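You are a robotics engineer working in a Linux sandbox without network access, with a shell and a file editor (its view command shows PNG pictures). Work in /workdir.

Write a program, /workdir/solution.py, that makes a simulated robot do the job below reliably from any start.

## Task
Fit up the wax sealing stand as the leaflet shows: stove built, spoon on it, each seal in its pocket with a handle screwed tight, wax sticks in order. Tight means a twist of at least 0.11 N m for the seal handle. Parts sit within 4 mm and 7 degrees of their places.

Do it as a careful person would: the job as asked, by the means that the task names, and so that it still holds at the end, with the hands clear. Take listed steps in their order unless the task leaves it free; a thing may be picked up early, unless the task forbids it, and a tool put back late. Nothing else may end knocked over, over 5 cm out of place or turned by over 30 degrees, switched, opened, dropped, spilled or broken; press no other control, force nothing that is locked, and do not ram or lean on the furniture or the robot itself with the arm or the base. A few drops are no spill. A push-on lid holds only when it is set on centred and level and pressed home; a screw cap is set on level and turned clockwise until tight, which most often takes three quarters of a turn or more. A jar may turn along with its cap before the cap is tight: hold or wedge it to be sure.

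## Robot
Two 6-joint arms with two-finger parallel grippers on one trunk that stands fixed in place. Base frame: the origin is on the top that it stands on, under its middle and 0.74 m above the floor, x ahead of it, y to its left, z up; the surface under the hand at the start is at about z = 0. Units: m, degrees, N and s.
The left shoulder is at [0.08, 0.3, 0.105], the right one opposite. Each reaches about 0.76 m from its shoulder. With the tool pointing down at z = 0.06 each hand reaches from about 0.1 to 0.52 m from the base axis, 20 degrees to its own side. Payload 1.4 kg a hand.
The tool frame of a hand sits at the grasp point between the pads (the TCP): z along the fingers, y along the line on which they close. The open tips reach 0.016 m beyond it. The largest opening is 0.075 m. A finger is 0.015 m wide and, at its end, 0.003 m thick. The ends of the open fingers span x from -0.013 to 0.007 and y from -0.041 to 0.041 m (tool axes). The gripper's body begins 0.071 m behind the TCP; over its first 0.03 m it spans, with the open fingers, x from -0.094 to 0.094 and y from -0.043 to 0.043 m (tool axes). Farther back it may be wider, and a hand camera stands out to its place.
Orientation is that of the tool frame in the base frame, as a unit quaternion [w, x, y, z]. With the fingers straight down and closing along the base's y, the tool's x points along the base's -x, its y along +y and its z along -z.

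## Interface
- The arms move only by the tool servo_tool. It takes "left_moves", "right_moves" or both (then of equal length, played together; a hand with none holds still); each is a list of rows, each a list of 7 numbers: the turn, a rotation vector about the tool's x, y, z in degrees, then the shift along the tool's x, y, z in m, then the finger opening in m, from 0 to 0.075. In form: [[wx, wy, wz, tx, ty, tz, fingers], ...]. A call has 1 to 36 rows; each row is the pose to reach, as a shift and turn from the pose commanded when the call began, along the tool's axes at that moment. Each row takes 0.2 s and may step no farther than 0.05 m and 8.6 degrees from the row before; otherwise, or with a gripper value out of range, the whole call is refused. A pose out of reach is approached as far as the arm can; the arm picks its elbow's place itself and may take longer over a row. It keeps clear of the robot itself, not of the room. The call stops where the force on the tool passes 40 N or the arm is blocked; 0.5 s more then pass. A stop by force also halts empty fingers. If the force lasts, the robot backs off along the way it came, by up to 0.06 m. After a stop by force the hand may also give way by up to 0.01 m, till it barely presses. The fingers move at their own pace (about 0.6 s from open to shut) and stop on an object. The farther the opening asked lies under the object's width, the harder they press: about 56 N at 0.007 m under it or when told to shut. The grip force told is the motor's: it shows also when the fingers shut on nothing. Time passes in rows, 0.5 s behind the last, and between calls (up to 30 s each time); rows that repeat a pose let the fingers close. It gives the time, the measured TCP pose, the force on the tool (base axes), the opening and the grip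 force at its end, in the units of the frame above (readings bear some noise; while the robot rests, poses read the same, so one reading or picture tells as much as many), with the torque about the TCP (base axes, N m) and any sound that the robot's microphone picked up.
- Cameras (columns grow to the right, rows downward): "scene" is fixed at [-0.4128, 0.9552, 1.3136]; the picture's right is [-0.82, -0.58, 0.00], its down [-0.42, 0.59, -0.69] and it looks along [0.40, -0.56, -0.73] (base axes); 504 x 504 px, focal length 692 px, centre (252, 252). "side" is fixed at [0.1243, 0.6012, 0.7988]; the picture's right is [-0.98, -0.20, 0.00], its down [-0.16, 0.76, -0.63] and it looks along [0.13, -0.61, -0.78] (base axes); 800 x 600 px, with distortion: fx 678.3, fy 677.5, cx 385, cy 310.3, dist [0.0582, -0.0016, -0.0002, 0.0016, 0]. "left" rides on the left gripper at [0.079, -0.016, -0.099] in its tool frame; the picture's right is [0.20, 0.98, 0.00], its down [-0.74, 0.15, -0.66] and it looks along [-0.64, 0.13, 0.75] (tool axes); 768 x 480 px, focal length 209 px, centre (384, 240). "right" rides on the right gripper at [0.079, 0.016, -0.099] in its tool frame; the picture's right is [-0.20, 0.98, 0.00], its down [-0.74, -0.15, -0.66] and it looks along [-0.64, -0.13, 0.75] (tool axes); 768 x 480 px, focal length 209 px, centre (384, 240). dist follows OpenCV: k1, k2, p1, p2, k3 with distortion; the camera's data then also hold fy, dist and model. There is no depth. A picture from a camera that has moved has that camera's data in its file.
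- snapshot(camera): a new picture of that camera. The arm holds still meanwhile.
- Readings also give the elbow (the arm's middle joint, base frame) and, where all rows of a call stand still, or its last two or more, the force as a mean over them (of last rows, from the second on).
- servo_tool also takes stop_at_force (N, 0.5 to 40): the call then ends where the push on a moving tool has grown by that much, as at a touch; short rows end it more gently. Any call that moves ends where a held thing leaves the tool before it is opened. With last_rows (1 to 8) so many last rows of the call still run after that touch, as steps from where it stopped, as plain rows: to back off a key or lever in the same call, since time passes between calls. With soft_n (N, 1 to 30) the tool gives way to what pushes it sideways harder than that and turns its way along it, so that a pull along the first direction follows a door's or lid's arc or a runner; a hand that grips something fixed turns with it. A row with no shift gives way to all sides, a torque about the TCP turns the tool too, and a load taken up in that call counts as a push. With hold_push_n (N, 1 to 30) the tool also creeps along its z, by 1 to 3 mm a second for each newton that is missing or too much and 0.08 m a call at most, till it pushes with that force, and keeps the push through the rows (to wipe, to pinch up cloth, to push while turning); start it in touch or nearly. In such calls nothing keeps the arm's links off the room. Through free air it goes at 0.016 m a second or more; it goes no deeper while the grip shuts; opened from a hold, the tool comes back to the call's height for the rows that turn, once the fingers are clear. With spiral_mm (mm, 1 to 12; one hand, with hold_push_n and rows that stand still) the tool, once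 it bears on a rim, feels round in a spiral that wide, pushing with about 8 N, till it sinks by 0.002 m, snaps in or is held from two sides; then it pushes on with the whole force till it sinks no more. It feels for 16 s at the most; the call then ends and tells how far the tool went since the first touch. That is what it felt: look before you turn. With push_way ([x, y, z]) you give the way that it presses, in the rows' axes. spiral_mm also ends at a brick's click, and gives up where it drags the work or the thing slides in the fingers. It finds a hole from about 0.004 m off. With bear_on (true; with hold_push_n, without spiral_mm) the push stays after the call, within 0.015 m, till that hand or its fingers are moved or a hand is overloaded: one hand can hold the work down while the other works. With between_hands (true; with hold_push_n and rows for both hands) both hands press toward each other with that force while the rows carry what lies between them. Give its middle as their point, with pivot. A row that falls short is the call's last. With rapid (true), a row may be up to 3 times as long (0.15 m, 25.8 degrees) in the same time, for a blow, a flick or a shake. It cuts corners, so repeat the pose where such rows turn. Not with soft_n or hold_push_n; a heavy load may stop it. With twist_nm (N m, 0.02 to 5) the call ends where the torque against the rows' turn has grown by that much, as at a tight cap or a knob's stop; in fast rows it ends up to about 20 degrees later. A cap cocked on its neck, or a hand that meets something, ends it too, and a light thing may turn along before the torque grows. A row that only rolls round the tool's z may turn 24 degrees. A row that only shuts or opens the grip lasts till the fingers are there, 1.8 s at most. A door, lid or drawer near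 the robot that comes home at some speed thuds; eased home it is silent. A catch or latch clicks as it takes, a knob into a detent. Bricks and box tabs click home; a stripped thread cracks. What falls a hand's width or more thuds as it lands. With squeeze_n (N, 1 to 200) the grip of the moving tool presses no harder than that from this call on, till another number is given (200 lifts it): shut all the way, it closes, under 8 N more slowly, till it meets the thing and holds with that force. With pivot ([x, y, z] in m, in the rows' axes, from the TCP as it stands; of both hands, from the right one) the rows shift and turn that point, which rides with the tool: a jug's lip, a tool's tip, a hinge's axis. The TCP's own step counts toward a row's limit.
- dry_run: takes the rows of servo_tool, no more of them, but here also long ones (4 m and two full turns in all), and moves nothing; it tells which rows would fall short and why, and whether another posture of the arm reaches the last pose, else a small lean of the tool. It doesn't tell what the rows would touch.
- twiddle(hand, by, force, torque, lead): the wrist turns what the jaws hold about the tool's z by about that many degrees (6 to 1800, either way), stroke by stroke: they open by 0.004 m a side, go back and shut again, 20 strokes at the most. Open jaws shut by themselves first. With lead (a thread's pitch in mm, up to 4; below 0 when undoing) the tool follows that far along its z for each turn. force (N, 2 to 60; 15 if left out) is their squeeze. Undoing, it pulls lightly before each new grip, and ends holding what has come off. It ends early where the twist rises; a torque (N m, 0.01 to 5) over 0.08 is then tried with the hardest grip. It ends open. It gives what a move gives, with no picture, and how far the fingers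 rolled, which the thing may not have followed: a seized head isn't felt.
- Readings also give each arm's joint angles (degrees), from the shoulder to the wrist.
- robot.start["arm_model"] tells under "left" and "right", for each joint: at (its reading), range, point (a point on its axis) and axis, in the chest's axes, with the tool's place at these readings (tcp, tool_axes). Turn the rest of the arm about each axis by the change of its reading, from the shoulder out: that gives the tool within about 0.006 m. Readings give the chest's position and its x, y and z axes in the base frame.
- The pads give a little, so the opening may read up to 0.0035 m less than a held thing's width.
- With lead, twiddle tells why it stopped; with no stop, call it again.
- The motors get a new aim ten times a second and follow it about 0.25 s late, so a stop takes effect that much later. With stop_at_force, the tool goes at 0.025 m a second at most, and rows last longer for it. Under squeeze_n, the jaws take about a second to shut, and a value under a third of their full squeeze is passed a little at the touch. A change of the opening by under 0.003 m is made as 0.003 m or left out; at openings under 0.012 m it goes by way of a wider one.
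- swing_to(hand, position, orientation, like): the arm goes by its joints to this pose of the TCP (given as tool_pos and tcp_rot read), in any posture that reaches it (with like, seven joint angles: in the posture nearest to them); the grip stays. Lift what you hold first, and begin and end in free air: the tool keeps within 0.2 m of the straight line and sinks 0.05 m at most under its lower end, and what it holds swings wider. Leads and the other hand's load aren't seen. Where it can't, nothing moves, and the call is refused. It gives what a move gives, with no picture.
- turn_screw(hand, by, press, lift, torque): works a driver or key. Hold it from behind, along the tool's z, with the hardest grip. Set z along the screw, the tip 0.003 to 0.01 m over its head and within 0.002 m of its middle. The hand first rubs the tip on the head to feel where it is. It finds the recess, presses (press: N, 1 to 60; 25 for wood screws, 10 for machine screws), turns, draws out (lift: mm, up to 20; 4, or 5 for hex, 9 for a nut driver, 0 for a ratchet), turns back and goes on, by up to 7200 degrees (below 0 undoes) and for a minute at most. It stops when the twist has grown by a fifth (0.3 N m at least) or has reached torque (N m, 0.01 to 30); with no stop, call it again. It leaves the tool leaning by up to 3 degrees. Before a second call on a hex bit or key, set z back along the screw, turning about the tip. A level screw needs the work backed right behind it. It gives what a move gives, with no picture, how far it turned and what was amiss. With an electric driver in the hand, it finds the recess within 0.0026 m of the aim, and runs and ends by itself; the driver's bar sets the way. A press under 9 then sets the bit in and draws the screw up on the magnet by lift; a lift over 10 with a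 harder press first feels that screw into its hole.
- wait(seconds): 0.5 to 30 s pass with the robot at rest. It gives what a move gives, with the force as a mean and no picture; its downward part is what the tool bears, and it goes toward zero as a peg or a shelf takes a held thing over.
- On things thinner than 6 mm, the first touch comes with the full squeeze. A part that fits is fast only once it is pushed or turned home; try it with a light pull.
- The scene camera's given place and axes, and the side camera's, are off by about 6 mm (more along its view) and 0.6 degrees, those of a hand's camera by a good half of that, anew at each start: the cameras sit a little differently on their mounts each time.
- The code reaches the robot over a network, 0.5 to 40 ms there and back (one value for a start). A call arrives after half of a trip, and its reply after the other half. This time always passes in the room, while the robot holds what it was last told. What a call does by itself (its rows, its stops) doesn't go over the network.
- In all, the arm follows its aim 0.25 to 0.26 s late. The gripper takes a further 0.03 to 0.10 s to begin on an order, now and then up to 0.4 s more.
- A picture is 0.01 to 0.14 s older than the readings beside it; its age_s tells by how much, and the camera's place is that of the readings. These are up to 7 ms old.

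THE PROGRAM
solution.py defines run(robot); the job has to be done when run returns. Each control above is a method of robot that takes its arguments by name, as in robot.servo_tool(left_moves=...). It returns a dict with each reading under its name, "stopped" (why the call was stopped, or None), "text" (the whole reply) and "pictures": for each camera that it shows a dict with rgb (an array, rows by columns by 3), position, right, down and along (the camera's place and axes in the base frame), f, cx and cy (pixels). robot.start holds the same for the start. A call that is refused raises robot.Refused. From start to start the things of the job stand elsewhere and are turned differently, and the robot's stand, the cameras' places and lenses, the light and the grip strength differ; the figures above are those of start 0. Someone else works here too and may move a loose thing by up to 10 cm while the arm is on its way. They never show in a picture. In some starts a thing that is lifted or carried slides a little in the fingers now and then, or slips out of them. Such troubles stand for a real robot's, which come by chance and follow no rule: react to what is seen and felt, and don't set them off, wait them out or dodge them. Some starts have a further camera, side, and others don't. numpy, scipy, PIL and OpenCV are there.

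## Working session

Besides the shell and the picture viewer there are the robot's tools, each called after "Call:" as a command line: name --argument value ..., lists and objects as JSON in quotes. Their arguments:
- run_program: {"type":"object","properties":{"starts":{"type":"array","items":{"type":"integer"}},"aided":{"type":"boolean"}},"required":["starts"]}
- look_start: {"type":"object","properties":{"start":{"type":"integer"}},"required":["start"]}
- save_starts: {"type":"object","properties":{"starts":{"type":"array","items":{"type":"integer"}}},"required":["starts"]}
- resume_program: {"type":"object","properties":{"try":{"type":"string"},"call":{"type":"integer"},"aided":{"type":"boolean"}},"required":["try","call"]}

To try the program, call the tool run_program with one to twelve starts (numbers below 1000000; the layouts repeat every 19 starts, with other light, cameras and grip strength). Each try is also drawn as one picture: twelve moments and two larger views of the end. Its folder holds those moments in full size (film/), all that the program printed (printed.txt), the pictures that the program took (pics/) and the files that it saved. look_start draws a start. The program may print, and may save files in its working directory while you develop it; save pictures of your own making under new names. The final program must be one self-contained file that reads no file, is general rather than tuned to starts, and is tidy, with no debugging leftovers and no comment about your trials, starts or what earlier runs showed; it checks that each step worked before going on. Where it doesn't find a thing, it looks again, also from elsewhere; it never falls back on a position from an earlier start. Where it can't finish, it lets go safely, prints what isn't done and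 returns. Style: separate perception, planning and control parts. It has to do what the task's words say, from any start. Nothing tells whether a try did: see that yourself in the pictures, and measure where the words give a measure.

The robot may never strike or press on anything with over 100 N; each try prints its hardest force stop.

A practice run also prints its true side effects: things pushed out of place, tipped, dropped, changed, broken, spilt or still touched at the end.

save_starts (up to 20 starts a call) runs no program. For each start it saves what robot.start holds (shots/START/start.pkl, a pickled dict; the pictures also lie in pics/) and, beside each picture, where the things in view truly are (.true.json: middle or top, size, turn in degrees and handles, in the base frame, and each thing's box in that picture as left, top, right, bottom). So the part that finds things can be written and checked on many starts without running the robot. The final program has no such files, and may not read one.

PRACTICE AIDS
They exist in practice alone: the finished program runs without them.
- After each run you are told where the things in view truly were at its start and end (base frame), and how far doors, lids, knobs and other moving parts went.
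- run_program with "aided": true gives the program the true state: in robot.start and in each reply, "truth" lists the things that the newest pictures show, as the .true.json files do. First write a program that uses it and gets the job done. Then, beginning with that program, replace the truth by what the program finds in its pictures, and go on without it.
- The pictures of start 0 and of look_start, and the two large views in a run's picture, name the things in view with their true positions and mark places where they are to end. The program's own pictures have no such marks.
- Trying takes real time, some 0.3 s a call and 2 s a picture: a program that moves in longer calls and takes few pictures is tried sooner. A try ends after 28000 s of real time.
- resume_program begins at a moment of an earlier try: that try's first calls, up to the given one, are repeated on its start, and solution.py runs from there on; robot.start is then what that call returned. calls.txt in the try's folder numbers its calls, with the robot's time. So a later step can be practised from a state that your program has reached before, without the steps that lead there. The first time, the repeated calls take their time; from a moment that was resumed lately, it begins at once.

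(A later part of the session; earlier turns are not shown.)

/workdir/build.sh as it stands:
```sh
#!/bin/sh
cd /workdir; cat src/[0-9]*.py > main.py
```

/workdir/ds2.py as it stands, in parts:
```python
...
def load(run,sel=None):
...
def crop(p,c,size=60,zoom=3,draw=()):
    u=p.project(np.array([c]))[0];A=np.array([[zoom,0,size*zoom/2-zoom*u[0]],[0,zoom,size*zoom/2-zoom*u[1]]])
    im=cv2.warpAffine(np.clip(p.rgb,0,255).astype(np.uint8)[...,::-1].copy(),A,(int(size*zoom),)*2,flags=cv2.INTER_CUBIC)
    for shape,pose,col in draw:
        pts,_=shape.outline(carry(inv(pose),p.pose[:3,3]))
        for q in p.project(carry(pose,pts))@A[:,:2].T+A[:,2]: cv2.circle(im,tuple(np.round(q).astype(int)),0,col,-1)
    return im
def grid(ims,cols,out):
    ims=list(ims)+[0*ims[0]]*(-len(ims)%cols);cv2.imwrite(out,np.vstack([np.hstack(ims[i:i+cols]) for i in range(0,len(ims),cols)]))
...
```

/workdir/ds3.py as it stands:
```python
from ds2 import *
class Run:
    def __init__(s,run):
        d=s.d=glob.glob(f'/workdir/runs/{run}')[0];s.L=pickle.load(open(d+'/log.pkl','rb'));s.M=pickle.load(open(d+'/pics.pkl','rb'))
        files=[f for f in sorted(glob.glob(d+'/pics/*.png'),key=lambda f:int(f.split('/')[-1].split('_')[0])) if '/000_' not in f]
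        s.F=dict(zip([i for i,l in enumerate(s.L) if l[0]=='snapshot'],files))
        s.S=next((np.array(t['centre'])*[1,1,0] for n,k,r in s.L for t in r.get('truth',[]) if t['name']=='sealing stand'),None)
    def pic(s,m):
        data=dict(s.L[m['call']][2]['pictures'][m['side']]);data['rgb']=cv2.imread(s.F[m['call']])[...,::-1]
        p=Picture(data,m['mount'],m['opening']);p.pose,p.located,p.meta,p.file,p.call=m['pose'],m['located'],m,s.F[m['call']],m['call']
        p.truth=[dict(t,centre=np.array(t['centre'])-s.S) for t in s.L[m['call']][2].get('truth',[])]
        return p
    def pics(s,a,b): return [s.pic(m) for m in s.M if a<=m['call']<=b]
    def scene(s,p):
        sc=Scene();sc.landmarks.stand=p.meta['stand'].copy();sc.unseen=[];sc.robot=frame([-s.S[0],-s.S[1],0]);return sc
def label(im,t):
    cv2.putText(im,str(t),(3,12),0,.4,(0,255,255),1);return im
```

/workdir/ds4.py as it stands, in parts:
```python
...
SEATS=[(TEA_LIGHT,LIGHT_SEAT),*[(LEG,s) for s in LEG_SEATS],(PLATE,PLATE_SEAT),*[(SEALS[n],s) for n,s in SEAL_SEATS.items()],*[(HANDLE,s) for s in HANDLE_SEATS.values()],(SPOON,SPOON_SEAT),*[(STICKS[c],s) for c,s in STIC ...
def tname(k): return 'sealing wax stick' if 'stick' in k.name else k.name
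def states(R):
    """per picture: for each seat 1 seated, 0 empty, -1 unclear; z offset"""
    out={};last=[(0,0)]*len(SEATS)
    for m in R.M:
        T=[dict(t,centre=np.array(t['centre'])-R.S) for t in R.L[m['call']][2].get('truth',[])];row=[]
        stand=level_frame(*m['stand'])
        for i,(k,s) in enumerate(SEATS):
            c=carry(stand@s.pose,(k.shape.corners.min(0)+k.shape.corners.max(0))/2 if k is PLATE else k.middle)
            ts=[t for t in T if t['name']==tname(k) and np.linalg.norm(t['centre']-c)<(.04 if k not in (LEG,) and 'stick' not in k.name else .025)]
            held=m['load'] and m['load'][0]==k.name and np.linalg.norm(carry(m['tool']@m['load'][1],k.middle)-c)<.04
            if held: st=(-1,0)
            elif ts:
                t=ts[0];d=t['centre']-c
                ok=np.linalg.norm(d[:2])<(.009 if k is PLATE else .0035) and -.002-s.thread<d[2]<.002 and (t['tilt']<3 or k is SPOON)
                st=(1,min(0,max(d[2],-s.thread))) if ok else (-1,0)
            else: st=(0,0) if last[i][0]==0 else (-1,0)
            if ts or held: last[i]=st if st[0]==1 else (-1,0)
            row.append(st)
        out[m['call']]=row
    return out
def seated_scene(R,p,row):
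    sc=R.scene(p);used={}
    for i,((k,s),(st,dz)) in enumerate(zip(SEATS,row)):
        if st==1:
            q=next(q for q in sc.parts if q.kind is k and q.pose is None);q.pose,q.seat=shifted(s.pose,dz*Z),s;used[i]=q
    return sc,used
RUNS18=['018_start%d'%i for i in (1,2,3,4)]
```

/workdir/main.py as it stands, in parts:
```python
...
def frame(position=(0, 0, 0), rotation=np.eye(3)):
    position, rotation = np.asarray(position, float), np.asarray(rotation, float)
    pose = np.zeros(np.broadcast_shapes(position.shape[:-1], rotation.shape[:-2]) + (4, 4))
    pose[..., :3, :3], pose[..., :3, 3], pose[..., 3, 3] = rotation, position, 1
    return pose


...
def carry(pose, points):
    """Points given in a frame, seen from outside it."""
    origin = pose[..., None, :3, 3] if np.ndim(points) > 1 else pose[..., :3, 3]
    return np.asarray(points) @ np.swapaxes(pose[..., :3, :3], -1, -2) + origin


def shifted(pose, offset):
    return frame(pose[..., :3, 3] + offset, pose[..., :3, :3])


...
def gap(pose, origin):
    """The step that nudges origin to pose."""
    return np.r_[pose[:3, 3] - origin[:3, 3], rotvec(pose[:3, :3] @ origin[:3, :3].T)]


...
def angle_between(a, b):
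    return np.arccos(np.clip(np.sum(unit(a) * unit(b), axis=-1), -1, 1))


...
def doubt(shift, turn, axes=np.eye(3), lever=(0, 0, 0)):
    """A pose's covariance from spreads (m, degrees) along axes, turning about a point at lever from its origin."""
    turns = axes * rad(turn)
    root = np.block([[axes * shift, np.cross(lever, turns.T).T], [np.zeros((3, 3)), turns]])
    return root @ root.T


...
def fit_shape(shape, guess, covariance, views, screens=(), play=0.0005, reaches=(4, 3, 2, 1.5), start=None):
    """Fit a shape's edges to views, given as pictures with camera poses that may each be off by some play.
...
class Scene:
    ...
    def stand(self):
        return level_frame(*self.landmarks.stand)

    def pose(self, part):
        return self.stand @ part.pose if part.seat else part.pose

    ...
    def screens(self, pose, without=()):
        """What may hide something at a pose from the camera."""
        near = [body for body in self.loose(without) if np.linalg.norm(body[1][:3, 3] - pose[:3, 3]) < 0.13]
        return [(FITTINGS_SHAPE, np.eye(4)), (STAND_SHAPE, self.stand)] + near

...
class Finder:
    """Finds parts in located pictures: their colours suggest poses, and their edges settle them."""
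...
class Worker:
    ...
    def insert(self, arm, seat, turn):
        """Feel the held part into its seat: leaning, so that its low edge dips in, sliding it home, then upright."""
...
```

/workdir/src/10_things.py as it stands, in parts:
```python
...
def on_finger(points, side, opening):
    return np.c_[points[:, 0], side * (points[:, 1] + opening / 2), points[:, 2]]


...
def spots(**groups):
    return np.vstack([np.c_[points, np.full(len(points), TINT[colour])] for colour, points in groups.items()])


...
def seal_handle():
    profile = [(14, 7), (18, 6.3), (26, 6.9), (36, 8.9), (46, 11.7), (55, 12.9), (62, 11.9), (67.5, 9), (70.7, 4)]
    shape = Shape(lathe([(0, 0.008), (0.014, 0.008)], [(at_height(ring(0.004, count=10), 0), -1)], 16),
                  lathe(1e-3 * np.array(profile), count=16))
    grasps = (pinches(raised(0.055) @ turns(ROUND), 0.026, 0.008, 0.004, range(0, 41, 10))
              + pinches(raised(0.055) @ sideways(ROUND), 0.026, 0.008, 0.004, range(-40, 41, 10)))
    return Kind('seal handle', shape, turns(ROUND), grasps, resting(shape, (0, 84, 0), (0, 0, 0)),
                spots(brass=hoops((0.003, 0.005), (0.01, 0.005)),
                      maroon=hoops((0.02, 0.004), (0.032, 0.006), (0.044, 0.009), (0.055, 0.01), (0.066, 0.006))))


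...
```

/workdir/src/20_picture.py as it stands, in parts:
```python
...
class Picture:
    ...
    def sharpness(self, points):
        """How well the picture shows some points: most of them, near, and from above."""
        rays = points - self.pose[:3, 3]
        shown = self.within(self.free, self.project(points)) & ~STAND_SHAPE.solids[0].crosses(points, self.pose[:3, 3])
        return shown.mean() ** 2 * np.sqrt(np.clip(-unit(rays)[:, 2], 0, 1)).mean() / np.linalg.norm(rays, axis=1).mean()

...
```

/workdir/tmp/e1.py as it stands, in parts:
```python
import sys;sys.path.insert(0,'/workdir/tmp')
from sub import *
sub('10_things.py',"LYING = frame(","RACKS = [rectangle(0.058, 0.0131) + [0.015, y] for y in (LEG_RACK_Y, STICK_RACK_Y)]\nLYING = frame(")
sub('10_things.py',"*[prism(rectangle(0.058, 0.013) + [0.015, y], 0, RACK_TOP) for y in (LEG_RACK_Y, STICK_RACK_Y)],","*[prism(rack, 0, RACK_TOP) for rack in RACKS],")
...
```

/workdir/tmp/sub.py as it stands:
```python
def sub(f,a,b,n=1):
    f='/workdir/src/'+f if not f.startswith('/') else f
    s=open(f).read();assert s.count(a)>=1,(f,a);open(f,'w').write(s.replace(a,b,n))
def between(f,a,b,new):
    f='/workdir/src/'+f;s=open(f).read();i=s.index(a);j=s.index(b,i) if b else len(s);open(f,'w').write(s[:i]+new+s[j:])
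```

```bash
cd /workdir && cat > tmp/e2.py <<'E'
import sys;sys.path.insert(0,'/workdir/tmp')
from sub import *
sub('10_things.py',"profile = [(14, 7), (18, 6.3), (26, 6.9), (36, 8.9), (46, 11.7), (55, 12.9), (62, 11.9), (67.5, 9), (70.7, 4)]",
 "profile = [(14, 7), (19, 6), (26, 6.7), (36, 8.9), (45, 11.6), (51, 12.9), (57, 13.1), (62.5, 12), (67.5, 9.2), (70.6, 4)]")
E
./py tmp/e2.py; ./build.sh; cat > tmp/r6.py <<'E'
from ds4 import *
rows=[]
for run in sys.argv[2:]:
    R=Run(run);S=states(R);M=R.M
    for j in range(8,len(M)-1,4):
        a,b=M[j],M[j+1];row=S[b['call']]
        if a['load'] or b['load'] or min(a['counts'][0],b['counts'][0])<10: continue
        ps=[R.pic(a),R.pic(b)];sc,used=seated_scene(R,ps[1],row)
        F=Finder.__new__(Finder);F.scene,F.pictures=sc,ps
        for i,(k,s) in enumerate(SEATS):
            st,dz=row[i]
            if st<0 or S[a['call']][i][0]!=st: continue
            P=sc.stand@shifted(s.pose,dz*Z);wo=[used[i]] if st else [];scr=sc.screens(P,wo)
            if np.linalg.norm(carry(P,k.middle)-ps[1].pose[:3,3])>.22: continue
            views=[(p,p.pose) for p in ps]
            def t(P): return fit_shape(k.shape,P,doubt([.0008]*3,[1.2,1.2,2],lever=P[:3,:3]@k.middle),views,scr)
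            f=t(P)
            if f.count<15: continue
            alt=[t(shifted(P,z*Z)) for z in ((-.005,.005,.01,.019) if st else ())]
            g=gap(f.pose@frame(k.middle),P@frame(k.middle))
            rows.append(dict(run=run,call=b['call'],name=k.name,st=st,n=f.count,s=f.support,g=g,alt=[(q.support,q.count,q.pose[2,3]-P[2,3]) for q in alt]))
pickle.dump(rows,open(sys.argv[1],'wb'))
E
time (./py tmp/r6.py tmp/sa.pkl 018_start1 018_start2 & ./py tmp/r6.py tmp/sb.pkl 018_start3 018_start4; wait); cat > tmp/r7.py <<'E'
import pickle,numpy as np
np.set_printoptions(precision=2,suppress=True,linewidth=200)
A=sum([pickle.load(open(f,'rb')) for f in ('tmp/sa.pkl','tmp/sb.pkl')],[])
for n in dict.fromkeys(r['name'] for r in A):
    P=[r for r in A if r['name']==n and r['st']];N=[r for r in A if r['name']==n and not r['st']]
    s=n.ljust(16)
    if P:
        adv=[max([a[0]-r['s'] for a in r['alt'][1:] if a[2]>.003]+[-1]) for r in P];low=[r['s']-r['alt'][0][0] for r in P if r['alt'][0][2]<-.003] or [0]
        s+=f"pos {len(P):3d} {np.percentile([r['s'] for r in P],[0,5,50])} shift {np.percentile([np.linalg.norm(r['g'][:3])*1e3 for r in P],[50,100])} turn {np.percentile([np.linalg.norm(r['g'][3:])*57 for r in P],[50,100])} raised adv {np.percentile(adv,[50,95,100])} low {np.percentile(low,[5,50])}"
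    if N: s+=f" neg {len(N)} {np.percentile([r['s'] for r in N],[50,95,100])}"
    print(s)
print([(r['run'][-1],r['call'],r['name'],r['n'],round(r['s'],2)) for r in A if r['st'] and r['s']<.36])
print([(r['run'][-1],r['call'],r['name'],r['n'],round(r['s'],2)) for r in A if not r['st'] and r['s']>.33])
E
./py tmp/r7.py | sed 's/np.float64//g'
```

```text
stove leg       pos 158 [0.01 0.23 0.53] shift [0.19 0.59] turn [0.14 0.6 ] raised adv [-0.08  0.07  0.13] low [-0.04  0.1 ] neg 43 [0.09 0.19 0.23]
stove plate     pos  16 [0.45 0.49 0.63] shift [0.52 0.83] turn [0.25 0.49] raised adv [-0.38 -0.17 -0.13] low [0.29 0.38] neg 46 [0.13 0.26 0.38]
oval seal       pos  51 [0.6  0.65 0.73] shift [0.27 0.66] turn [0.52 1.  ] raised adv [-0.47 -0.19 -0.09] low [0.2  0.52] neg 33 [0.08 0.26 0.29]
seal handle     pos  86 [0.38 0.46 0.6 ] shift [0.35 0.95] turn [0.4  0.94] raised adv [-0.35 -0.04  0.1 ] low [0.08 0.27] neg 173 [0.09 0.15 0.19]
melting spoon   pos  28 [0.43 0.46 0.62] shift [0.66 1.19] turn [0.9  1.68] raised adv [-0.23 -0.05 -0.04] low [0.15 0.35] neg 56 [0.12 0.18 0.28]
red wax stick   pos  30 [0.47 0.58 0.72] shift [0.25 0.53] turn [0.44 1.13] raised adv [-0.1   0.01  0.03] low [-0.01  0.09] neg 53 [0.09 0.18 0.2 ]
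green wax stick pos  11 [0.49 0.53 0.68] shift [0.33 0.52] turn [0.45 0.72] raised adv [-0.13 -0.06 -0.04] low [0.04 0.11] neg 70 [0.08 0.18 0.28]
blue wax stick  pos   4 [0.62 0.64 0.75] shift [0.34 0.37] turn [0.33 0.38] raised adv [-0.09 -0.03 -0.02] low [0.06 0.09] neg 100 [0.08 0.16 0.21]
tea light       pos  54 [0.05 0.43 0.71] shift [0.49 1.08] turn [0.38 1.02] raised adv [-0.41 -0.02  0.03] low [0.31 0.53] neg 1 [0.23 0.23 0.23]
square seal     pos  37 [0.59 0.65 0.75] shift [0.24 0.49] turn [0.27 0.78] raised adv [-0.38 -0.27 -0.18] low [0.27 0.41] neg 30 [0.17 0.27 0.27]
hexagon seal    pos  34 [0.61 0.62 0.7 ] shift [0.25 0.63] turn [0.31 0.95] raised adv [-0.4  -0.33 -0.31] low [0.38 0.44] neg 26 [0.15 0.18 0.18]
[('1', 294, 'stove leg', 103, (0.31)), ('1', 456, 'stove leg', 107, (0.01)), ('1', 699, 'tea light', 46, (0.05)), ('1', 699, 'stove leg', 56, (0.27)), ('1', 699, 'stove leg', 54, (0.25)), ('1', 699, 'stove leg', 55, (0.24)), ('1', 787, 'stove leg', 59, (0.36)), ('1', 820, 'stove leg', 41, (0.3)), ('1', 820, 'stove leg', 85, (0.33)), ('1', 846, 'stove leg', 91, (0.27)), ('1', 846, 'stove leg', 74, (0.25)), ('1', 846, 'stove leg', 120, (0.3)), ('2', 376, 'stove leg', 24, (0.29)), ('4', 326, 'stove leg', 119, (0.26)), ('4', 344, 'stove leg', 118, (0.22)), ('4', 344, 'stove leg', 87, (0.35)), ('4', 353, 'stove leg', 116, (0.23)), ('4', 361, 'stove leg', 118, (0.21)), ('4', 361, 'stove leg', 87, (0.33)), ('4', 370, 'stove leg', 60, (0.22)), ('4', 370, 'stove leg', 28, (0.22)), ('4', 379, 'stove leg', 60, (0.29)), ('4', 379, 'stove leg', 28, (0.25)), ('4', 388, 'stove leg', 87, (0.34)), ('4', 397, 'stove leg', 116, (0.22)), ('4', 405, 'stove leg', 118, (0.19)), ('4', 405, 'stove leg', 87, (0.34)), ('4', 414, 'stove leg', 60, (0.25)), ('4', 414, 'stove leg',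 28, (0.26)), ('4', 693, 'stove leg', 119, (0.34)), ('4', 838, 'tea light', 44, (0.27)), ('4', 838, 'stove leg', 36, (0.26)), ('4', 838, 'stove leg', 44, (0.22)), ('4', 983, 'stove leg', 112, (0.34)), ('4', 983, 'stove leg', 28, (0.32)), ('4', 1140, 'stove leg', 99, (0.26)), ('4', 1140, 'stove leg', 54, (0.34)), ('4', 1263, 'stove leg', 60, (0.32))]
[('3', 750, 'stove plate', 48, (0.38))]
real	0m47.592s
user	1m16.922s
sys	0m0.734s
```

```bash
cd /workdir && cat > tmp/r8.py <<'E'
from ds4 import *
ims=[]
for run,calls in [('018_start1',(294,456,699,846)),('018_start4',(140,326,344,405))]:
    R=Run(run)
    for c in calls:
        p=R.pics(c,c)[0];sc=R.scene(p)
        ims.append(label(crop(p,[.025,.04,.06],110,2.7,[(LEG.shape,sc.stand@s.pose,(0,255,0)) for s in LEG_SEATS]),(run[-1],c)))
        print(c,[(t['name'][-5:],(t['centre']*1e3).round().tolist(),t['tilt']) for t in p.truth if np.linalg.norm(t['centre'][:2]-STOVE)<.04 and 'stove' in t['name']])
grid(ims,4,'tmp/a.png')
E
./py tmp/r8.py
```

```text
294 [('e leg', [48.0, 53.0, 54.0], 0), ('e leg', [25.0, 13.0, 54.0], 0), ('e leg', [2.0, 53.0, 54.0], 0), ('plate', [30.0, 44.0, 85.0], 0)]
456 [('e leg', [48.0, 53.0, 54.0], 0), ('e leg', [25.0, 13.0, 54.0], 0), ('e leg', [2.0, 53.0, 54.0], 0), ('plate', [30.0, 43.0, 85.0], 0)]
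699 [('e leg', [48.0, 53.0, 54.0], 0), ('e leg', [25.0, 13.0, 54.0], 0), ('e leg', [2.0, 53.0, 54.0], 0), ('plate', [30.0, 44.0, 85.0], 0)]
846 [('e leg', [48.0, 53.0, 54.0], 0), ('e leg', [25.0, 13.0, 54.0], 0), ('e leg', [2.0, 53.0, 54.0], 0), ('plate', [31.0, 44.0, 85.0], 0)]
140 [('e leg', [46.0, 55.0, 54.0], 0), ('e leg', [23.0, 14.0, 54.0], 0), ('e leg', [0.0, 54.0, 54.0], 0)]
326 [('e leg', [46.0, 54.0, 54.0], 0), ('e leg', [23.0, 14.0, 54.0], 0), ('e leg', [0.0, 54.0, 54.0], 0), ('plate', [17.0, 44.0, 85.0], 0)]
344 [('e leg', [46.0, 54.0, 54.0], 0), ('e leg', [23.0, 14.0, 54.0], 0), ('e leg', [0.0, 54.0, 54.0], 0), ('plate', [17.0, 44.0, 85.0], 0)]
405 [('e leg', [46.0, 54.0, 54.0], 0), ('e leg', [23.0, 14.0, 54.0], 0), ('e leg', [0.0, 54.0, 54.0], 0), ('plate', [17.0, 44.0, 85.0], 0)]
```

View /workdir/tmp/a.png

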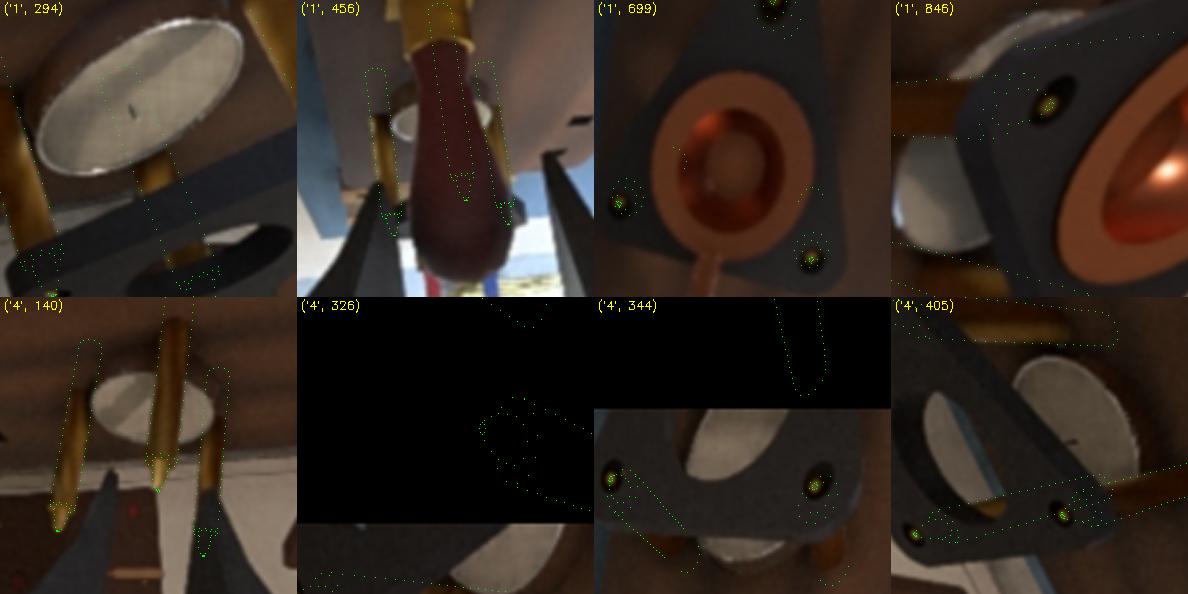

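```bash
cd /workdir && sed -i 's/(.009 if k is PLATE else .0035)/(.016 if k is PLATE else .0035)/' ds4.py && sed -i 's/            if st<0 or S/            if (i<4 and row[4][0]) or (5<=i<8 and row[i+3][0]) or (i==4 and row[11][0]): continue\n            if st<0 or S/; s/len(M)-1,4/len(M)-1,2/' tmp/r6.py && (./py tmp/r6.py tmp/sa.pkl 018_start1 018_start2 & ./py tmp/r6.py tmp/sb.pkl 018_start3 018_start4; wait); ./py tmp/r7.py | sed 's/np.float64//g'
```

```text
stove leg       pos 124 [0.34 0.45 0.6 ] shift [0.21 0.49] turn [0.13 0.38] raised adv [-0.13  0.03  0.11] low [0.09 0.18] neg 85 [0.09 0.2  0.27]
stove plate     pos  45 [0.13 0.23 0.71] shift [0.44 0.83] turn [0.38 0.78] raised adv [-0.51 -0.08  0.05] low [0.08 0.4 ] neg 93 [0.13 0.26 0.38]
oval seal       pos  57 [0.6  0.64 0.73] shift [0.28 0.66] turn [0.63 1.1 ] raised adv [-0.51 -0.18 -0.08] low [0.25 0.56] neg 61 [0.08 0.26 0.34]
seal handle     pos 173 [0.24 0.45 0.59] shift [0.35 0.97] turn [0.4  0.94] raised adv [-0.33 -0.01  0.26] low [0.09 0.27] neg 328 [0.09 0.15 0.35]
melting spoon   pos  51 [0.38 0.47 0.61] shift [0.49 1.2 ] turn [0.89 1.68] raised adv [-0.23 -0.04  0.12] low [0.2  0.33] neg 112 [0.13 0.19 0.28]
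red wax stick   pos  57 [0.44 0.58 0.71] shift [0.24 0.53] turn [0.44 1.57] raised adv [-0.1  -0.02  0.03] low [0.01 0.09] neg 109 [0.09 0.18 0.2 ]
green wax stick pos  22 [0.49 0.53 0.67] shift [0.33 0.53] turn [0.42 0.8 ] raised adv [-0.11 -0.04 -0.04] low [0.04 0.1 ] neg 143 [0.08 0.18 0.28]
blue wax stick  pos   6 [0.62 0.65 0.79] shift [0.33 0.37] turn [0.33 0.48] raised adv [-0.13 -0.04 -0.02] low [0.06 0.12] neg 194 [0.08 0.16 0.21]
tea light       pos  59 [0.56 0.62 0.73] shift [0.53 0.97] turn [0.52 1.02] raised adv [-0.5   0.    0.06] low [0.48 0.58] neg 1 [0.23 0.23 0.23]
square seal     pos  10 [0.59 0.61 0.68] shift [0.23 0.39] turn [0.38 0.78] raised adv [-0.36 -0.21 -0.18] low [0.31 0.4 ] neg 55 [0.16 0.27 0.3 ]
hexagon seal    pos  33 [0.61 0.62 0.66] shift [0.22 0.42] turn [0.31 0.55] raised adv [-0.43 -0.34 -0.33] low [0.37 0.48] neg 48 [0.14 0.18 0.19]
[('1', 426, 'stove plate', 261, (0.15)), ('1', 446, 'stove plate', 262, (0.15)), ('1', 456, 'stove plate', 251, (0.13)), ('2', 1433, 'seal handle', 16, (0.24)), ('3', 312, 'stove leg', 60, (0.34))]
[('3', 528, 'oval seal', 90, (0.34)), ('3', 628, 'seal handle', 37, (0.35)), ('3', 750, 'stove plate', 48, (0.38))]
```

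```bash
cd /workdir && cat > tmp/r9.py <<'E'
from ds4 import *
# true in-hand drift per carry: believed-at-first pose vs truth
for run in RUNS18:
    R=Run(run);cur=None;line=''
    for m in R.M:
        if not m['load']:
            if line: print(line)
            cur,line=None,'';continue
        name,P=m['load'];k=KINDS[name]
        if cur is None: cur=P;line=f"{run[-1]} {m['call']} {name[:7]}:"
        W=m['tool']@cur;c=carry(W,k.middle)
        ts=[t for t in R.L[m['call']][2].get('truth',[]) if t['name']==tname(k)]
        if not ts: continue
        t=min(ts,key=lambda t:np.linalg.norm(t['centre']-R.S-c));d=(t['centre']-R.S-c)@m['tool'][:3,:3]*1e3
        if len(line)<150: line+=' (%.0f %.0f %.0f|%.0f)'%(*d,t['tilt']-deg(angle_between(W[:3,2],Z)))
E
./py tmp/r9.py | sed 's/-0\([ |)]\)/0\1/g' | grep -v "^1.*leg" | head -90
```

```text
1 92 tea lig: (1 0 -1|0) (1 0 -1|0) (1 1 -1|0)
1 105 tea lig: (1 0 1|-2) (1 1 1|-1) (0 0 0|1) (1 0 2|1)
1 124 stove l: (1 1 -2|0) (1 0 -1|0) (2 1 -1|0) (1 0 -1|0) (2 1 -1|1) (1 0 -1|1)
1 151 stove l: (0 0 -1|1) (0 1 0|0) (0 0 -1|0) (0 1 0|0) (1 0 0|0) (1 0 0|0)
1 185 stove l: (4 0 -2|-1) (3 1 -1|0) (4 0 -1|1)
1 195 stove l: (1 0 1|0) (1 0 1|1) (1 0 1|1)
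1 212 stove l: (2 1 -2|0) (1 0 0|1) (2 -1 -1|0) (1 1 -1|0) (1 0 -1|0) (1 0 -1|0) (2 0 -1|0) (2 0 -2|0)
1 249 stove p: (-6 4 2|0) (-5 3 3|0) (-5 3 2|1) (-5 3 3|0) (-5 3 3|0) (-5 4 2|0)
1 275 square : (0 0 0|0) (0 -1 0|0) (0 0 0|0) (0 -1 0|0) (1 -1 0|0) (0 -1 1|0) (0 0 0|1) (0 0 0|0)
1 302 hexagon: (0 0 0|0) (0 0 0|0) (0 0 0|0) (-1 -1 0|0) (1 0 0|-1) (-1 0 0|0) (-1 0 0|0)
1 329 oval se: (0 0 0|0) (1 0 0|1) (0 -1 0|0) (0 0 0|0) (0 0 0|0) (0 0 0|0)
1 352 seal ha: (0 -1 2|5) (-1 -1 1|5) (0 -1 1|5)
1 363 seal ha: (-1 -1 0|0) (-1 0 1|0) (-1 -1 1|0) (-1 -1 0|2) (-1 -1 1|-1) (-1 -1 1|-1) (-1 -1 0|0) (-1 -1 1|0) (-1 -1 0|0) (0 -1 0|1)
1 390 seal ha: (1 0 -1|1) (1 -1 -1|1) (-1 0 0|0) (0 0 0|0)
1 499 seal ha: (0 0 1|1) (0 0 0|0) (0 0 0|0)
1 510 seal ha: (0 0 0|0) (-2 0 0|0) (-2 0 -1|1)
1 592 seal ha: (0 0 0|6) (0 0 1|5) (0 -1 0|6) (0 0 0|6) (1 0 1|5) (-1 0 2|2) (-1 0 2|2)
1 683 melting: (0 1 -1|2) (0 1 -1|2) (0 0 -1|3) (0 1 0|2) (0 1 -1|0) (0 1 0|0)
1 729 red wax: (-1 1 1|0) (-2 0 1|0) (-1 0 0|0) (-1 1 0|0) (-2 0 1|1) (-2 0 0|0) (-2 0 0|0) (-1 -1 1|0) (-1 0 0|0) (-2 0 0|-1)
1 759 red wax: (-1 0 1|0) (-2 0 0|0) (-2 0 1|0) (-2 1 1|0) (-2 1 0|0) (-1 0 1|0) (-2 0 1|0) (-2 0 1|0) (-1 1 1|0)
1 799 red wax: (1 1 -1|0) (0 0 -1|1) (1 0 0|0) (1 0 0|0) (1 0 -1|-1) (0 0 0|0) (0 1 0|0)
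1 826 melting: (-2 1 4|-4) (-2 1 3|-4) (-2 1 3|5) (-2 1 3|5) (-2 1 2|2) (-2 1 2|3)
1 880 green w: (-3 0 2|0) (-3 0 2|0) (-4 0 1|0) (-4 1 1|1) (-4 0 2|1) (-3 0 2|0) (-4 0 1|0) (-3 0 1|0) (-3 0 1|0)
1 905 green w: (0 0 0|0) (0 1 1|0) (-1 0 1|0) (0 0 1|1) (0 0 1|0)
1 926 blue wa: (0 0 0|0) (0 0 -1|0) (0 0 -1|0) (0 1 -1|0) (0 0 0|0) (0 0 -1|0)
2 50 tea lig: (1 1 0|0) (0 1 0|0) (1 1 -1|0)
2 61 tea lig: (0 1 1|0) (0 1 0|0) (0 1 0|0)
2 78 stove l: (2 1 -2|0) (2 1 -1|0) (1 1 -1|1)
2 89 stove l: (0 1 1|0) (0 1 1|0) (0 0 1|0) (0 1 2|0) (0 1 1|1)
2 110 stove l: (1 1 -1|0) (1 1 0|0) (2 1 -1|0)
2 121 stove l: (-1 0 0|0) (-1 0 0|1) (0 0 0|0) (0 0 0|1)
2 144 stove l: (2 0 -2|0) (2 1 0|0) (2 1 -1|0)
2 153 stove l: (1 1 2|0) (0 0 2|0) (0 0 2|1) (0 1 2|1)
2 173 stove p: (5 -3 -3|0) (5 -3 -2|0) (5 -3 -3|0)
2 184 stove p: (5 -3 -3|0) (5 -3 -3|0) (5 -3 -3|0) (5 -4 -3|0) (5 -3 -4|0)
2 205 square : (0 0 0|0) (0 0 0|0) (1 0 -1|0)
2 216 square : (-1 -1 1|0) (1 0 0|0) (1 0 1|0) (0 0 0|0) (0 0 0|0)
2 237 hexagon: (0 0 0|0) (0 1 0|0) (0 0 0|0)
2 251 hexagon: (0 1 0|0) (0 0 0|0) (0 0 0|0) (0 0 0|1) (0 0 0|1)
2 274 oval se: (0 0 0|0) (0 0 0|0) (0 0 0|0)
2 285 oval se: (0 0 -2|2) (0 0 -2|1) (1 0 -1|1) (0 0 -1|1) (0 0 -1|1)
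2 307 seal ha: (-1 0 1|4) (0 1 1|4) (-1 0 0|4)
2 318 seal ha: (0 0 0|1) (-1 0 0|1) (-1 0 0|1) (-1 0 0|1)
2 406 seal ha: (-1 0 1|5) (-1 0 0|5) (0 0 0|5)
2 419 seal ha: (0 0 -1|0) (-1 0 0|0) (-1 0 0|0)
2 450 seal ha: (-2 0 1|-2) (-1 0 2|0) (-2 0 3|0)
2 464 seal ha: (0 0 -1|0) (-1 -1 -1|0) (-1 -1 -1|0) (-1 -1 -1|0)
2 489 seal ha: (-1 -1 2|-2) (-1 0 3|-1) (-1 -1 2|0)
2 503 seal ha: (-1 0 -2|-1) (0 0 -2|0) (-1 0 -3|0) (0 0 -2|1)
2 520 seal ha: (1 0 -1|0) (2 0 -3|-1) (2 0 -1|1)
2 531 seal ha: (1 0 0|0) (0 0 0|0) (0 0 0|0) (-1 -1 0|2) (-1 0 0|1)
2 558 seal ha: (-2 0 2|-1) (-2 0 2|0) (-2 0 2|0)
2 572 seal ha: (-1 0 0|0) (-1 -1 -1|0) (0 0 -1|0) (-1 0 -1|0) (-1 -1 -1|0)
2 599 seal ha: (-2 0 2|-2) (-2 0 2|0) (-2 0 2|0)
2 613 seal ha: (-1 0 -1|-1) (-1 0 -1|0) (-1 -1 -2|0) (0 0 -1|2)
2 630 seal ha: (0 0 0|-1) (0 0 0|-1) (0 0 -1|1) (1 0 -1|0)
2 657 seal ha: (-2 0 2|-1) (-2 0 2|0) (-2 0 2|0)
2 671 seal ha: (0 0 -1|0) (0 -1 -1|0) (0 0 -1|0) (-1 0 -2|0) (0 0 -2|1)
2 690 seal ha: (0 0 0|0) (1 0 0|0) (0 -1 -1|1) (0 -1 0|1)
2 717 seal ha: (-1 0 1|-2) (-2 0 2|1) (-2 0 2|0)
2 731 seal ha: (-1 0 -1|-1) (-1 0 0|0) (-1 0 -2|0) (-1 0 -2|0)
2 756 seal ha: (-2 0 3|-1) (-2 0 3|0) (1 0 1|-6)
2 767 seal ha: (3 -1 -4|-8) (3 0 -4|-8) (3 0 -4|-9) (3 0 -4|1)
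2 780 seal ha: (2 -1 -4|6) (2 -1 -4|6) (3 -1 -4|6) (3 0 -5|4)
2 793 seal ha: (1 -1 -3|4) (0 -1 -3|4) (0 -1 -3|4) (1 -1 -3|2)
2 806 seal ha: (0 0 -3|4) (-2 -1 -2|4) (-2 -1 -3|5) (0 0 -2|-1)
2 819 seal ha: (-2 -1 -2|0) (0 1 -2|6)
2 946 seal ha: (-1 1 1|4) (-1 1 1|3) (-1 0 1|4)
2 957 seal ha: (-1 1 0|1) (-1 1 0|1) (0 0 -1|1) (0 1 -3|5) (1 0 -2|10)
2 972 seal ha: (0 0 -6|24) (0 0 -6|23) (1 0 -6|24) (1 1 -6|21)
2 985 seal ha: (9 1 -10|15) (9 -1 -10|16) (9 -1 -10|16) (7 -2 -13|19) (9 1 -13|32)
2 1002 seal ha: (-4 0 -10|32)
2 1047 seal ha: (1 0 1|1) (1 0 0|1) (1 0 0|1)
2 1056 seal ha: (0 -1 -1|1) (0 -1 -1|1) (0 -1 0|1) (-1 -1 -2|2) (1 0 -2|5)
2 1070 seal ha: (0 -1 0|1) (0 0 -1|1) (0 0 0|1) (0 0 -1|1) (0 0 -2|2)
2 1085 seal ha: (1 1 -1|0) (1 0 0|0) (1 0 0|0) (0 -1 -2|3) (-1 -1 -2|3)
2 1285 melting: (0 1 -1|-7) (0 1 -1|-7) (-1 2 0|7)
2 1300 melting: (0 0 -3|1) (0 1 -3|2) (0 1 -3|2) (0 1 -2|2)
2 1313 melting: (-1 1 -1|2) (-1 0 -1|1) (-1 1 -1|0) (-1 1 -1|1)
2 1341 red wax: (-1 1 1|0) (-1 1 1|0) (-2 1 0|0)
2 1355 red wax: (0 0 1|0) (0 0 1|0) (0 0 1|0)
2 1372 green w: (-1 1 1|0) (-1 1 1|0) (-1 1 1|0)
2 1382 green w: (0 0 0|0) (-1 0 0|0) (-1 0 0|0) (0 0 0|0)
2 2054 green w: (6 1 19|0) (6 1 18|0) (6 1 19|0)
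2 2064 green w: (9 1 18|-2) (9 1 18|-2) (9 1 17|-2) (12 1 14|-3) (13 2 15|5)
2 2078 green w: (7 0 15|0) (7 0 14|1) (7 1 14|1) (15 -2 0|11) (19 -1 -2|25)
2 2092 green w: (1 -1 -2|0) (1 -1 -1|1) (1 0 -1|2) (5 -1 -9|14) (4 0 -9|13)
2 2161 blue wa: (0 0 -1|2) (0 1 -1|2) (-1 0 -2|1)
2 2172 blue wa: (-1 0 1|1) (-1 0 1|0) (-1 0 2|0) (0 0 1|1) (0 0 1|1)
3 54 tea lig: (1 0 0|-2) (0 1 0|-2) (1 0 0|2)
```

```bash
cd /workdir && grep -h -B30 '  down' runs/018_start*/my.txt runs/01[56]_*/my.txt 2>/dev/null | awk '/^(tea|stove|square|hex|oval|seal|melt|red|green|blue)/{k=$1 $2} /^  felt/{f=$4} /^  down/{printf "%s %s/%s\n",k,f,$4}' | sort | awk '{if($1!=p){printf "\n%s:",$1;p=$1} printf " %s",$2}'; echo; cat tmp/allfind.sh; ls tmp/*.py | tr '\n' ' '; cat tmp/offplan.py
```

```text
bluewax: -10.5/-20.6 -11.0/-18.9 -12.4/-20.4 -9.0/-20.2
greenwax: -16.5/-17.4 -21.1/-31.5 -7.9/-20.2 -8.8/-20.1 -9.4/-19.3 -9.6/-20.6 -9.7/-19.5
hexagonseal: -7.8/-7.8 -7.8/-7.8 -7.8/-7.9 -7.9/-7.8 -8.0/-7.9
meltingspoon: -10.0/-10.0 -7.6/-7.6 -7.8/-10.2 -8.1/-9.1 -8.8/-10.0
ovalseal: -7.4/-7.5 -7.8/-7.8 -7.8/-7.8 -7.9/-8.1 -8.8/-8.8
redwax: -16.0/-21.3 -3.4/-15.2 -7.3/-19.8 -7.9/-19.8 -8.2/-18.8 -8.2/-19.6 -8.4/-20.2
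sealhandle: -2.6/-2.4 -2.6/-2.6 -3.5/-3.5 -3.5/-4.9 -3.7/-4.1 -3.8/-3.8 -3.9/-3.9 -4.0/-4.0 -4.2/-4.1 -4.2/-4.1 -4.2/-4.1 -4.3/-4.1 -4.3/-4.2 -4.3/-4.2 -4.3/-4.2 -4.4/-4.0 -4.4/-4.1 -4.8/-4.8 -4.8/-4.8 -4.9/-4.9 -5.1/-4.6
squareseal: -7.2/-7.3 -7.7/-7.7 -7.7/-7.8 -7.8/-7.8 -7.8/-7.9
stoveleg: -10.3/-19.7 -10.3/-20.1 -11.1/-20.0 -11.2/-19.4 -11.4/-19.6 -11.4/-19.9 -11.7/-19.1 -11.7/-19.6 -11.7/-20.3 -12.1/-20.1 -12.4/-18.5 -12.9/-18.6 -13.7/-19.6 -7.3/-15.8 -7.4/-14.6 -8.7/-19.8 -9.1/-19.9
stoveplate: -7.3/-7.5 -7.6/-7.8 -7.8/-7.7 -7.9/-8.3
tealight: -2.6/-2.6 -2.9/-2.9 -3.5/-3.6 -4.7/-4.7 -5.4/-5.3
(./py tmp/t_find.py q 0 1 2 3 > tmp/o1.txt; ./py tmp/t_find.py qs 0 1 2 3 >> tmp/o1.txt) & (./py tmp/t_find.py q 4 5 6 7 > tmp/o2.txt; ./py tmp/t_find.py qs 4 5 6 7 >> tmp/o2.txt); wait; cat tmp/o1.txt tmp/o2.txt | sed 's/\[ */[/g; s/  */ /g'
tmp/an.py tmp/an2.py tmp/an3.py tmp/col.py tmp/col2.py tmp/e1.py tmp/e10.py tmp/e11.py tmp/e2.py tmp/e3.py tmp/e4.py tmp/e5.py tmp/e6.py tmp/e7.py tmp/e8.py tmp/e9.py tmp/exp_aided.py tmp/exp_handle.py tmp/gt.py tmp/lf.py tmp/offplan.py tmp/offsurvey.py tmp/q.py tmp/r1.py tmp/r2.py tmp/r3.py tmp/r4.py tmp/r5.py tmp/r6.py tmp/r7.py tmp/r8.py tmp/r9.py tmp/reloc.py tmp/sc.py tmp/sc2.py tmp/sc3.py tmp/sub.py tmp/t_find.py tmp/t_hand.py tmp/t_side.py tmp/undef.py tmp/v1.py tmp/v2.py tmp/v3.py tmp/v4.py tmp/v4pal.py tmp/v5.py tmp/v6.py tmp/v7.py import sys,pickle,time,json,glob
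sys.path.insert(0,'/workdir')
from xp import *
import main
main.log=lambda *a:print(*a)
class R: pass
def make(i):
    r=R();r.start=pickle.load(open(f'/workdir/shots/{i}/start.pkl','rb'))
    import tools_cam
    T=tools_cam.truth(i);T=list(T.values()) if isinstance(T,dict) else T
    r.log=[('s',{},{'truth':T})];job=Job(r);true_parts(r,job.scene)
    S=np.array([t['centre'] for t in T if t['name']=='sealing stand'][0])
    for a in job.worker.arms: a.calibration.state[:2]=a.kinematics.base-S[:2];a.joints=a.kinematics.parked
    job.scene.robot=frame([-S[0],-S[1],0])
    job.scene.leaflet=leaflet_shape(.42),frame([0,-.02,0])
    job.scene.unseen=[]
    return job
if __name__=='__main__':
  for i in map(int,sys.argv[1:]):
    job=make(i);sc=job.scene;t0=time.time();out=[]
    steps=[(TEA_LIGHT,LIGHT_SEAT)]+[(LEG,s) for s in sorted(LEG_SEATS,key=lambda s:-s.pose[0,3])]+[(PLATE,PLATE_SEAT)]+[(SEALS[n],s) for n,s in SEAL_SEATS.items()]+[(HANDLE,Seat(s.pose@raised(.022),.005,-rad(8))) for s in SEAL_SEATS.values()]+[(SPOON,SPOON_SEAT)]+[(STICKS[c],s) for c,s in STICK_SEATS.items()]
    for kind,seat in steps:
        parts=[p for p in sc.parts if p.kind is kind and not p.seat and p.pose is not None]
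        if not parts: out.append(kind.name[:5]+':none');continue
        txt=kind.name[:6]+':'
        for _ in range(3):
            opts=[]
            for p in parts:
                tg,rl=sc.stand@seat.pose@kind.symmetry,Relief(sc.bodies([p]));opts.append((p,tg,rl,plan_move(job.worker.arms,kind,p.pose,tg,rl)))
            d=[(p,pl) for p,_,_,pl in opts if pl]
            if d:
                p,pl=min(d,key=lambda o:o[1].cost);txt+='%s%.1f'%(pl.arm.side[0],pl.cost);p.pose,p.seat=pl.target,seat;break
            for p,tg,rl,_ in opts:
                pl=plan_staging(job.worker.arms,kind,p.pose,tg,rl)
                if pl: txt+='S%s%.1f>'%(pl.arm.side[0],pl.cost);p.pose=pl.target;break
            else: txt+='FAIL';break
        if kind is HANDLE and p.seat:
            a,arc=plan_strokes(job.worker.arms,p.pose,Relief(sc.bodies([p])));txt+='/%s%d'%(a.side[0],len(arc)) if a else '/NONE'
        out.append(txt)
    print(i,' '.join(out),'%.0fs'%(time.time()-t0),flush=True)
```

```bash
cd /workdir && cat > tmp/r10.py <<'E'
from ds4 import *
for run in RUNS18:
    R=Run(run)
    for nm,seat in (('tea light',LIGHT_SEAT),('melting spoon',SPOON_SEAT)):
        ms=[i for i,m in enumerate(R.M) if m['load'] and m['load'][0]==nm]
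        if not ms: continue
        k=KINDS[nm];s=f'{run[-1]} {nm[:5]}'
        for m in R.M[ms[-1]-1:ms[-1]+3]:
            t=[t for t in R.L[m['call']][2]['truth'] if t['name']==nm]
            tips=carry(m['tool'],np.vstack([on_finger(FINGER,sd,m['opening']) for sd in (-1,1)]))[:,2].min()
            s+=' | '+(f"est {carry(m['tool']@m['load'][1],k.middle)*1e3}" if m['load'] else '')+f" true {(t[0]['centre']-R.S)*1e3} t{t[0]['tilt']} tips {tips*1e3:.1f}"
        print(s.replace('. ',' ').replace('  ',' '))
ims=[]
for run in ('018_start1','018_start2','018_start4'):
    R=Run(run);S=states(R);ps=[R.pic(m) for m in R.M if S[m['call']][11][0]==1 and not m['load']][:60]
    sc=R.scene(ps[0]);P=sc.stand@SPOON_SEAT.pose;ps=sorted(ps,key=lambda p:-p.sharpness(carry(P,SPOON.spots[:,:3])))[:12]
    f=fit_shape(SPOON.shape,P,doubt([.003]*3,[5]*3),[(p,p.pose) for p in ps],sc.screens(P));print(run,fmt(gap(inv(sc.stand)@f.pose,SPOON_SEAT.pose)),f.support)
E
./py tmp/r10.py
```

```text
1 tea l | est [24.3 40.2 41.7] true [24 40 41.] t1 tips 40.8 | est [24.7 40.1 41.7] true [25 40 40.] t1 tips 40.7 | true [25 40 40.] t0 tips 40.3 | true [25 40 40.] t0 tips 70.9
1 melti | est [22.6 85.5 90.6] true [24 83 89.] t4 tips 87.2 | est [22.8 85.6 90.6] true [24 83 89.] t5 tips 87.1 | true [24 82 88.] t0 tips 87.5 | true [24 82 88.] t0 tips 116.4
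2 tea l | est [23.6 40.5 43.4] true [24 41 43.] t0 tips 41.8 | est [23.6 40.3 43.5] true [24 41 43.] t0 tips 41.7 | true [25 40 40.] t0 tips 42.2 | true [25 40 40.] t0 tips 72.2
2 melti | est [22.8 82.8 88.1] true [23 82 89.] t1 tips 86.7 | est [22.7 82.8 88.3] true [23 82 89.] t1 tips 86.6 | true [24 82 88.] t0 tips 84.3 | true [24 82 88.] t0 tips 111.8
3 tea l | est [24.5 40.1 41.2] true [24 40 40.] t0 tips 40.9 | est [24.6 40 41.1] true [25 40 40.] t0 tips 41.0 | true [25 40 40.] t0 tips 40.5 | true [25 40 40.] t0 tips 71.7
4 tea l | est [24 40.4 42.9] true [24 40 42.] t0 tips 40.3 | est [24.3 40.3 42.8] true [24 40 42.] t1 tips 40.3 | true [25 40 40.] t0 tips 40.7 | true [25 40 40.] t0 tips 69.6
4 melti | est [21.1 86.7 89.2] true [21 86 90.] t0 tips 86.8 | est [21.4 86.3 88.1] true [21 85 88.] t1 tips 85.5 | true [21 84 88.] t0 tips 85.0 | true [21 84 88.] t0 tips 113.7
018_start1 -0.6 1.2 0.5 | 1.5 -0.4 0.1 0.61438765042508
018_start2 -0.4 0.4 0.2 | 1.7 -0.6 0.5 0.6602825324457031
018_start4 -1.7 1.0 0.1 | 1.4 -0.9 -0.3 0.5918454129687112
```

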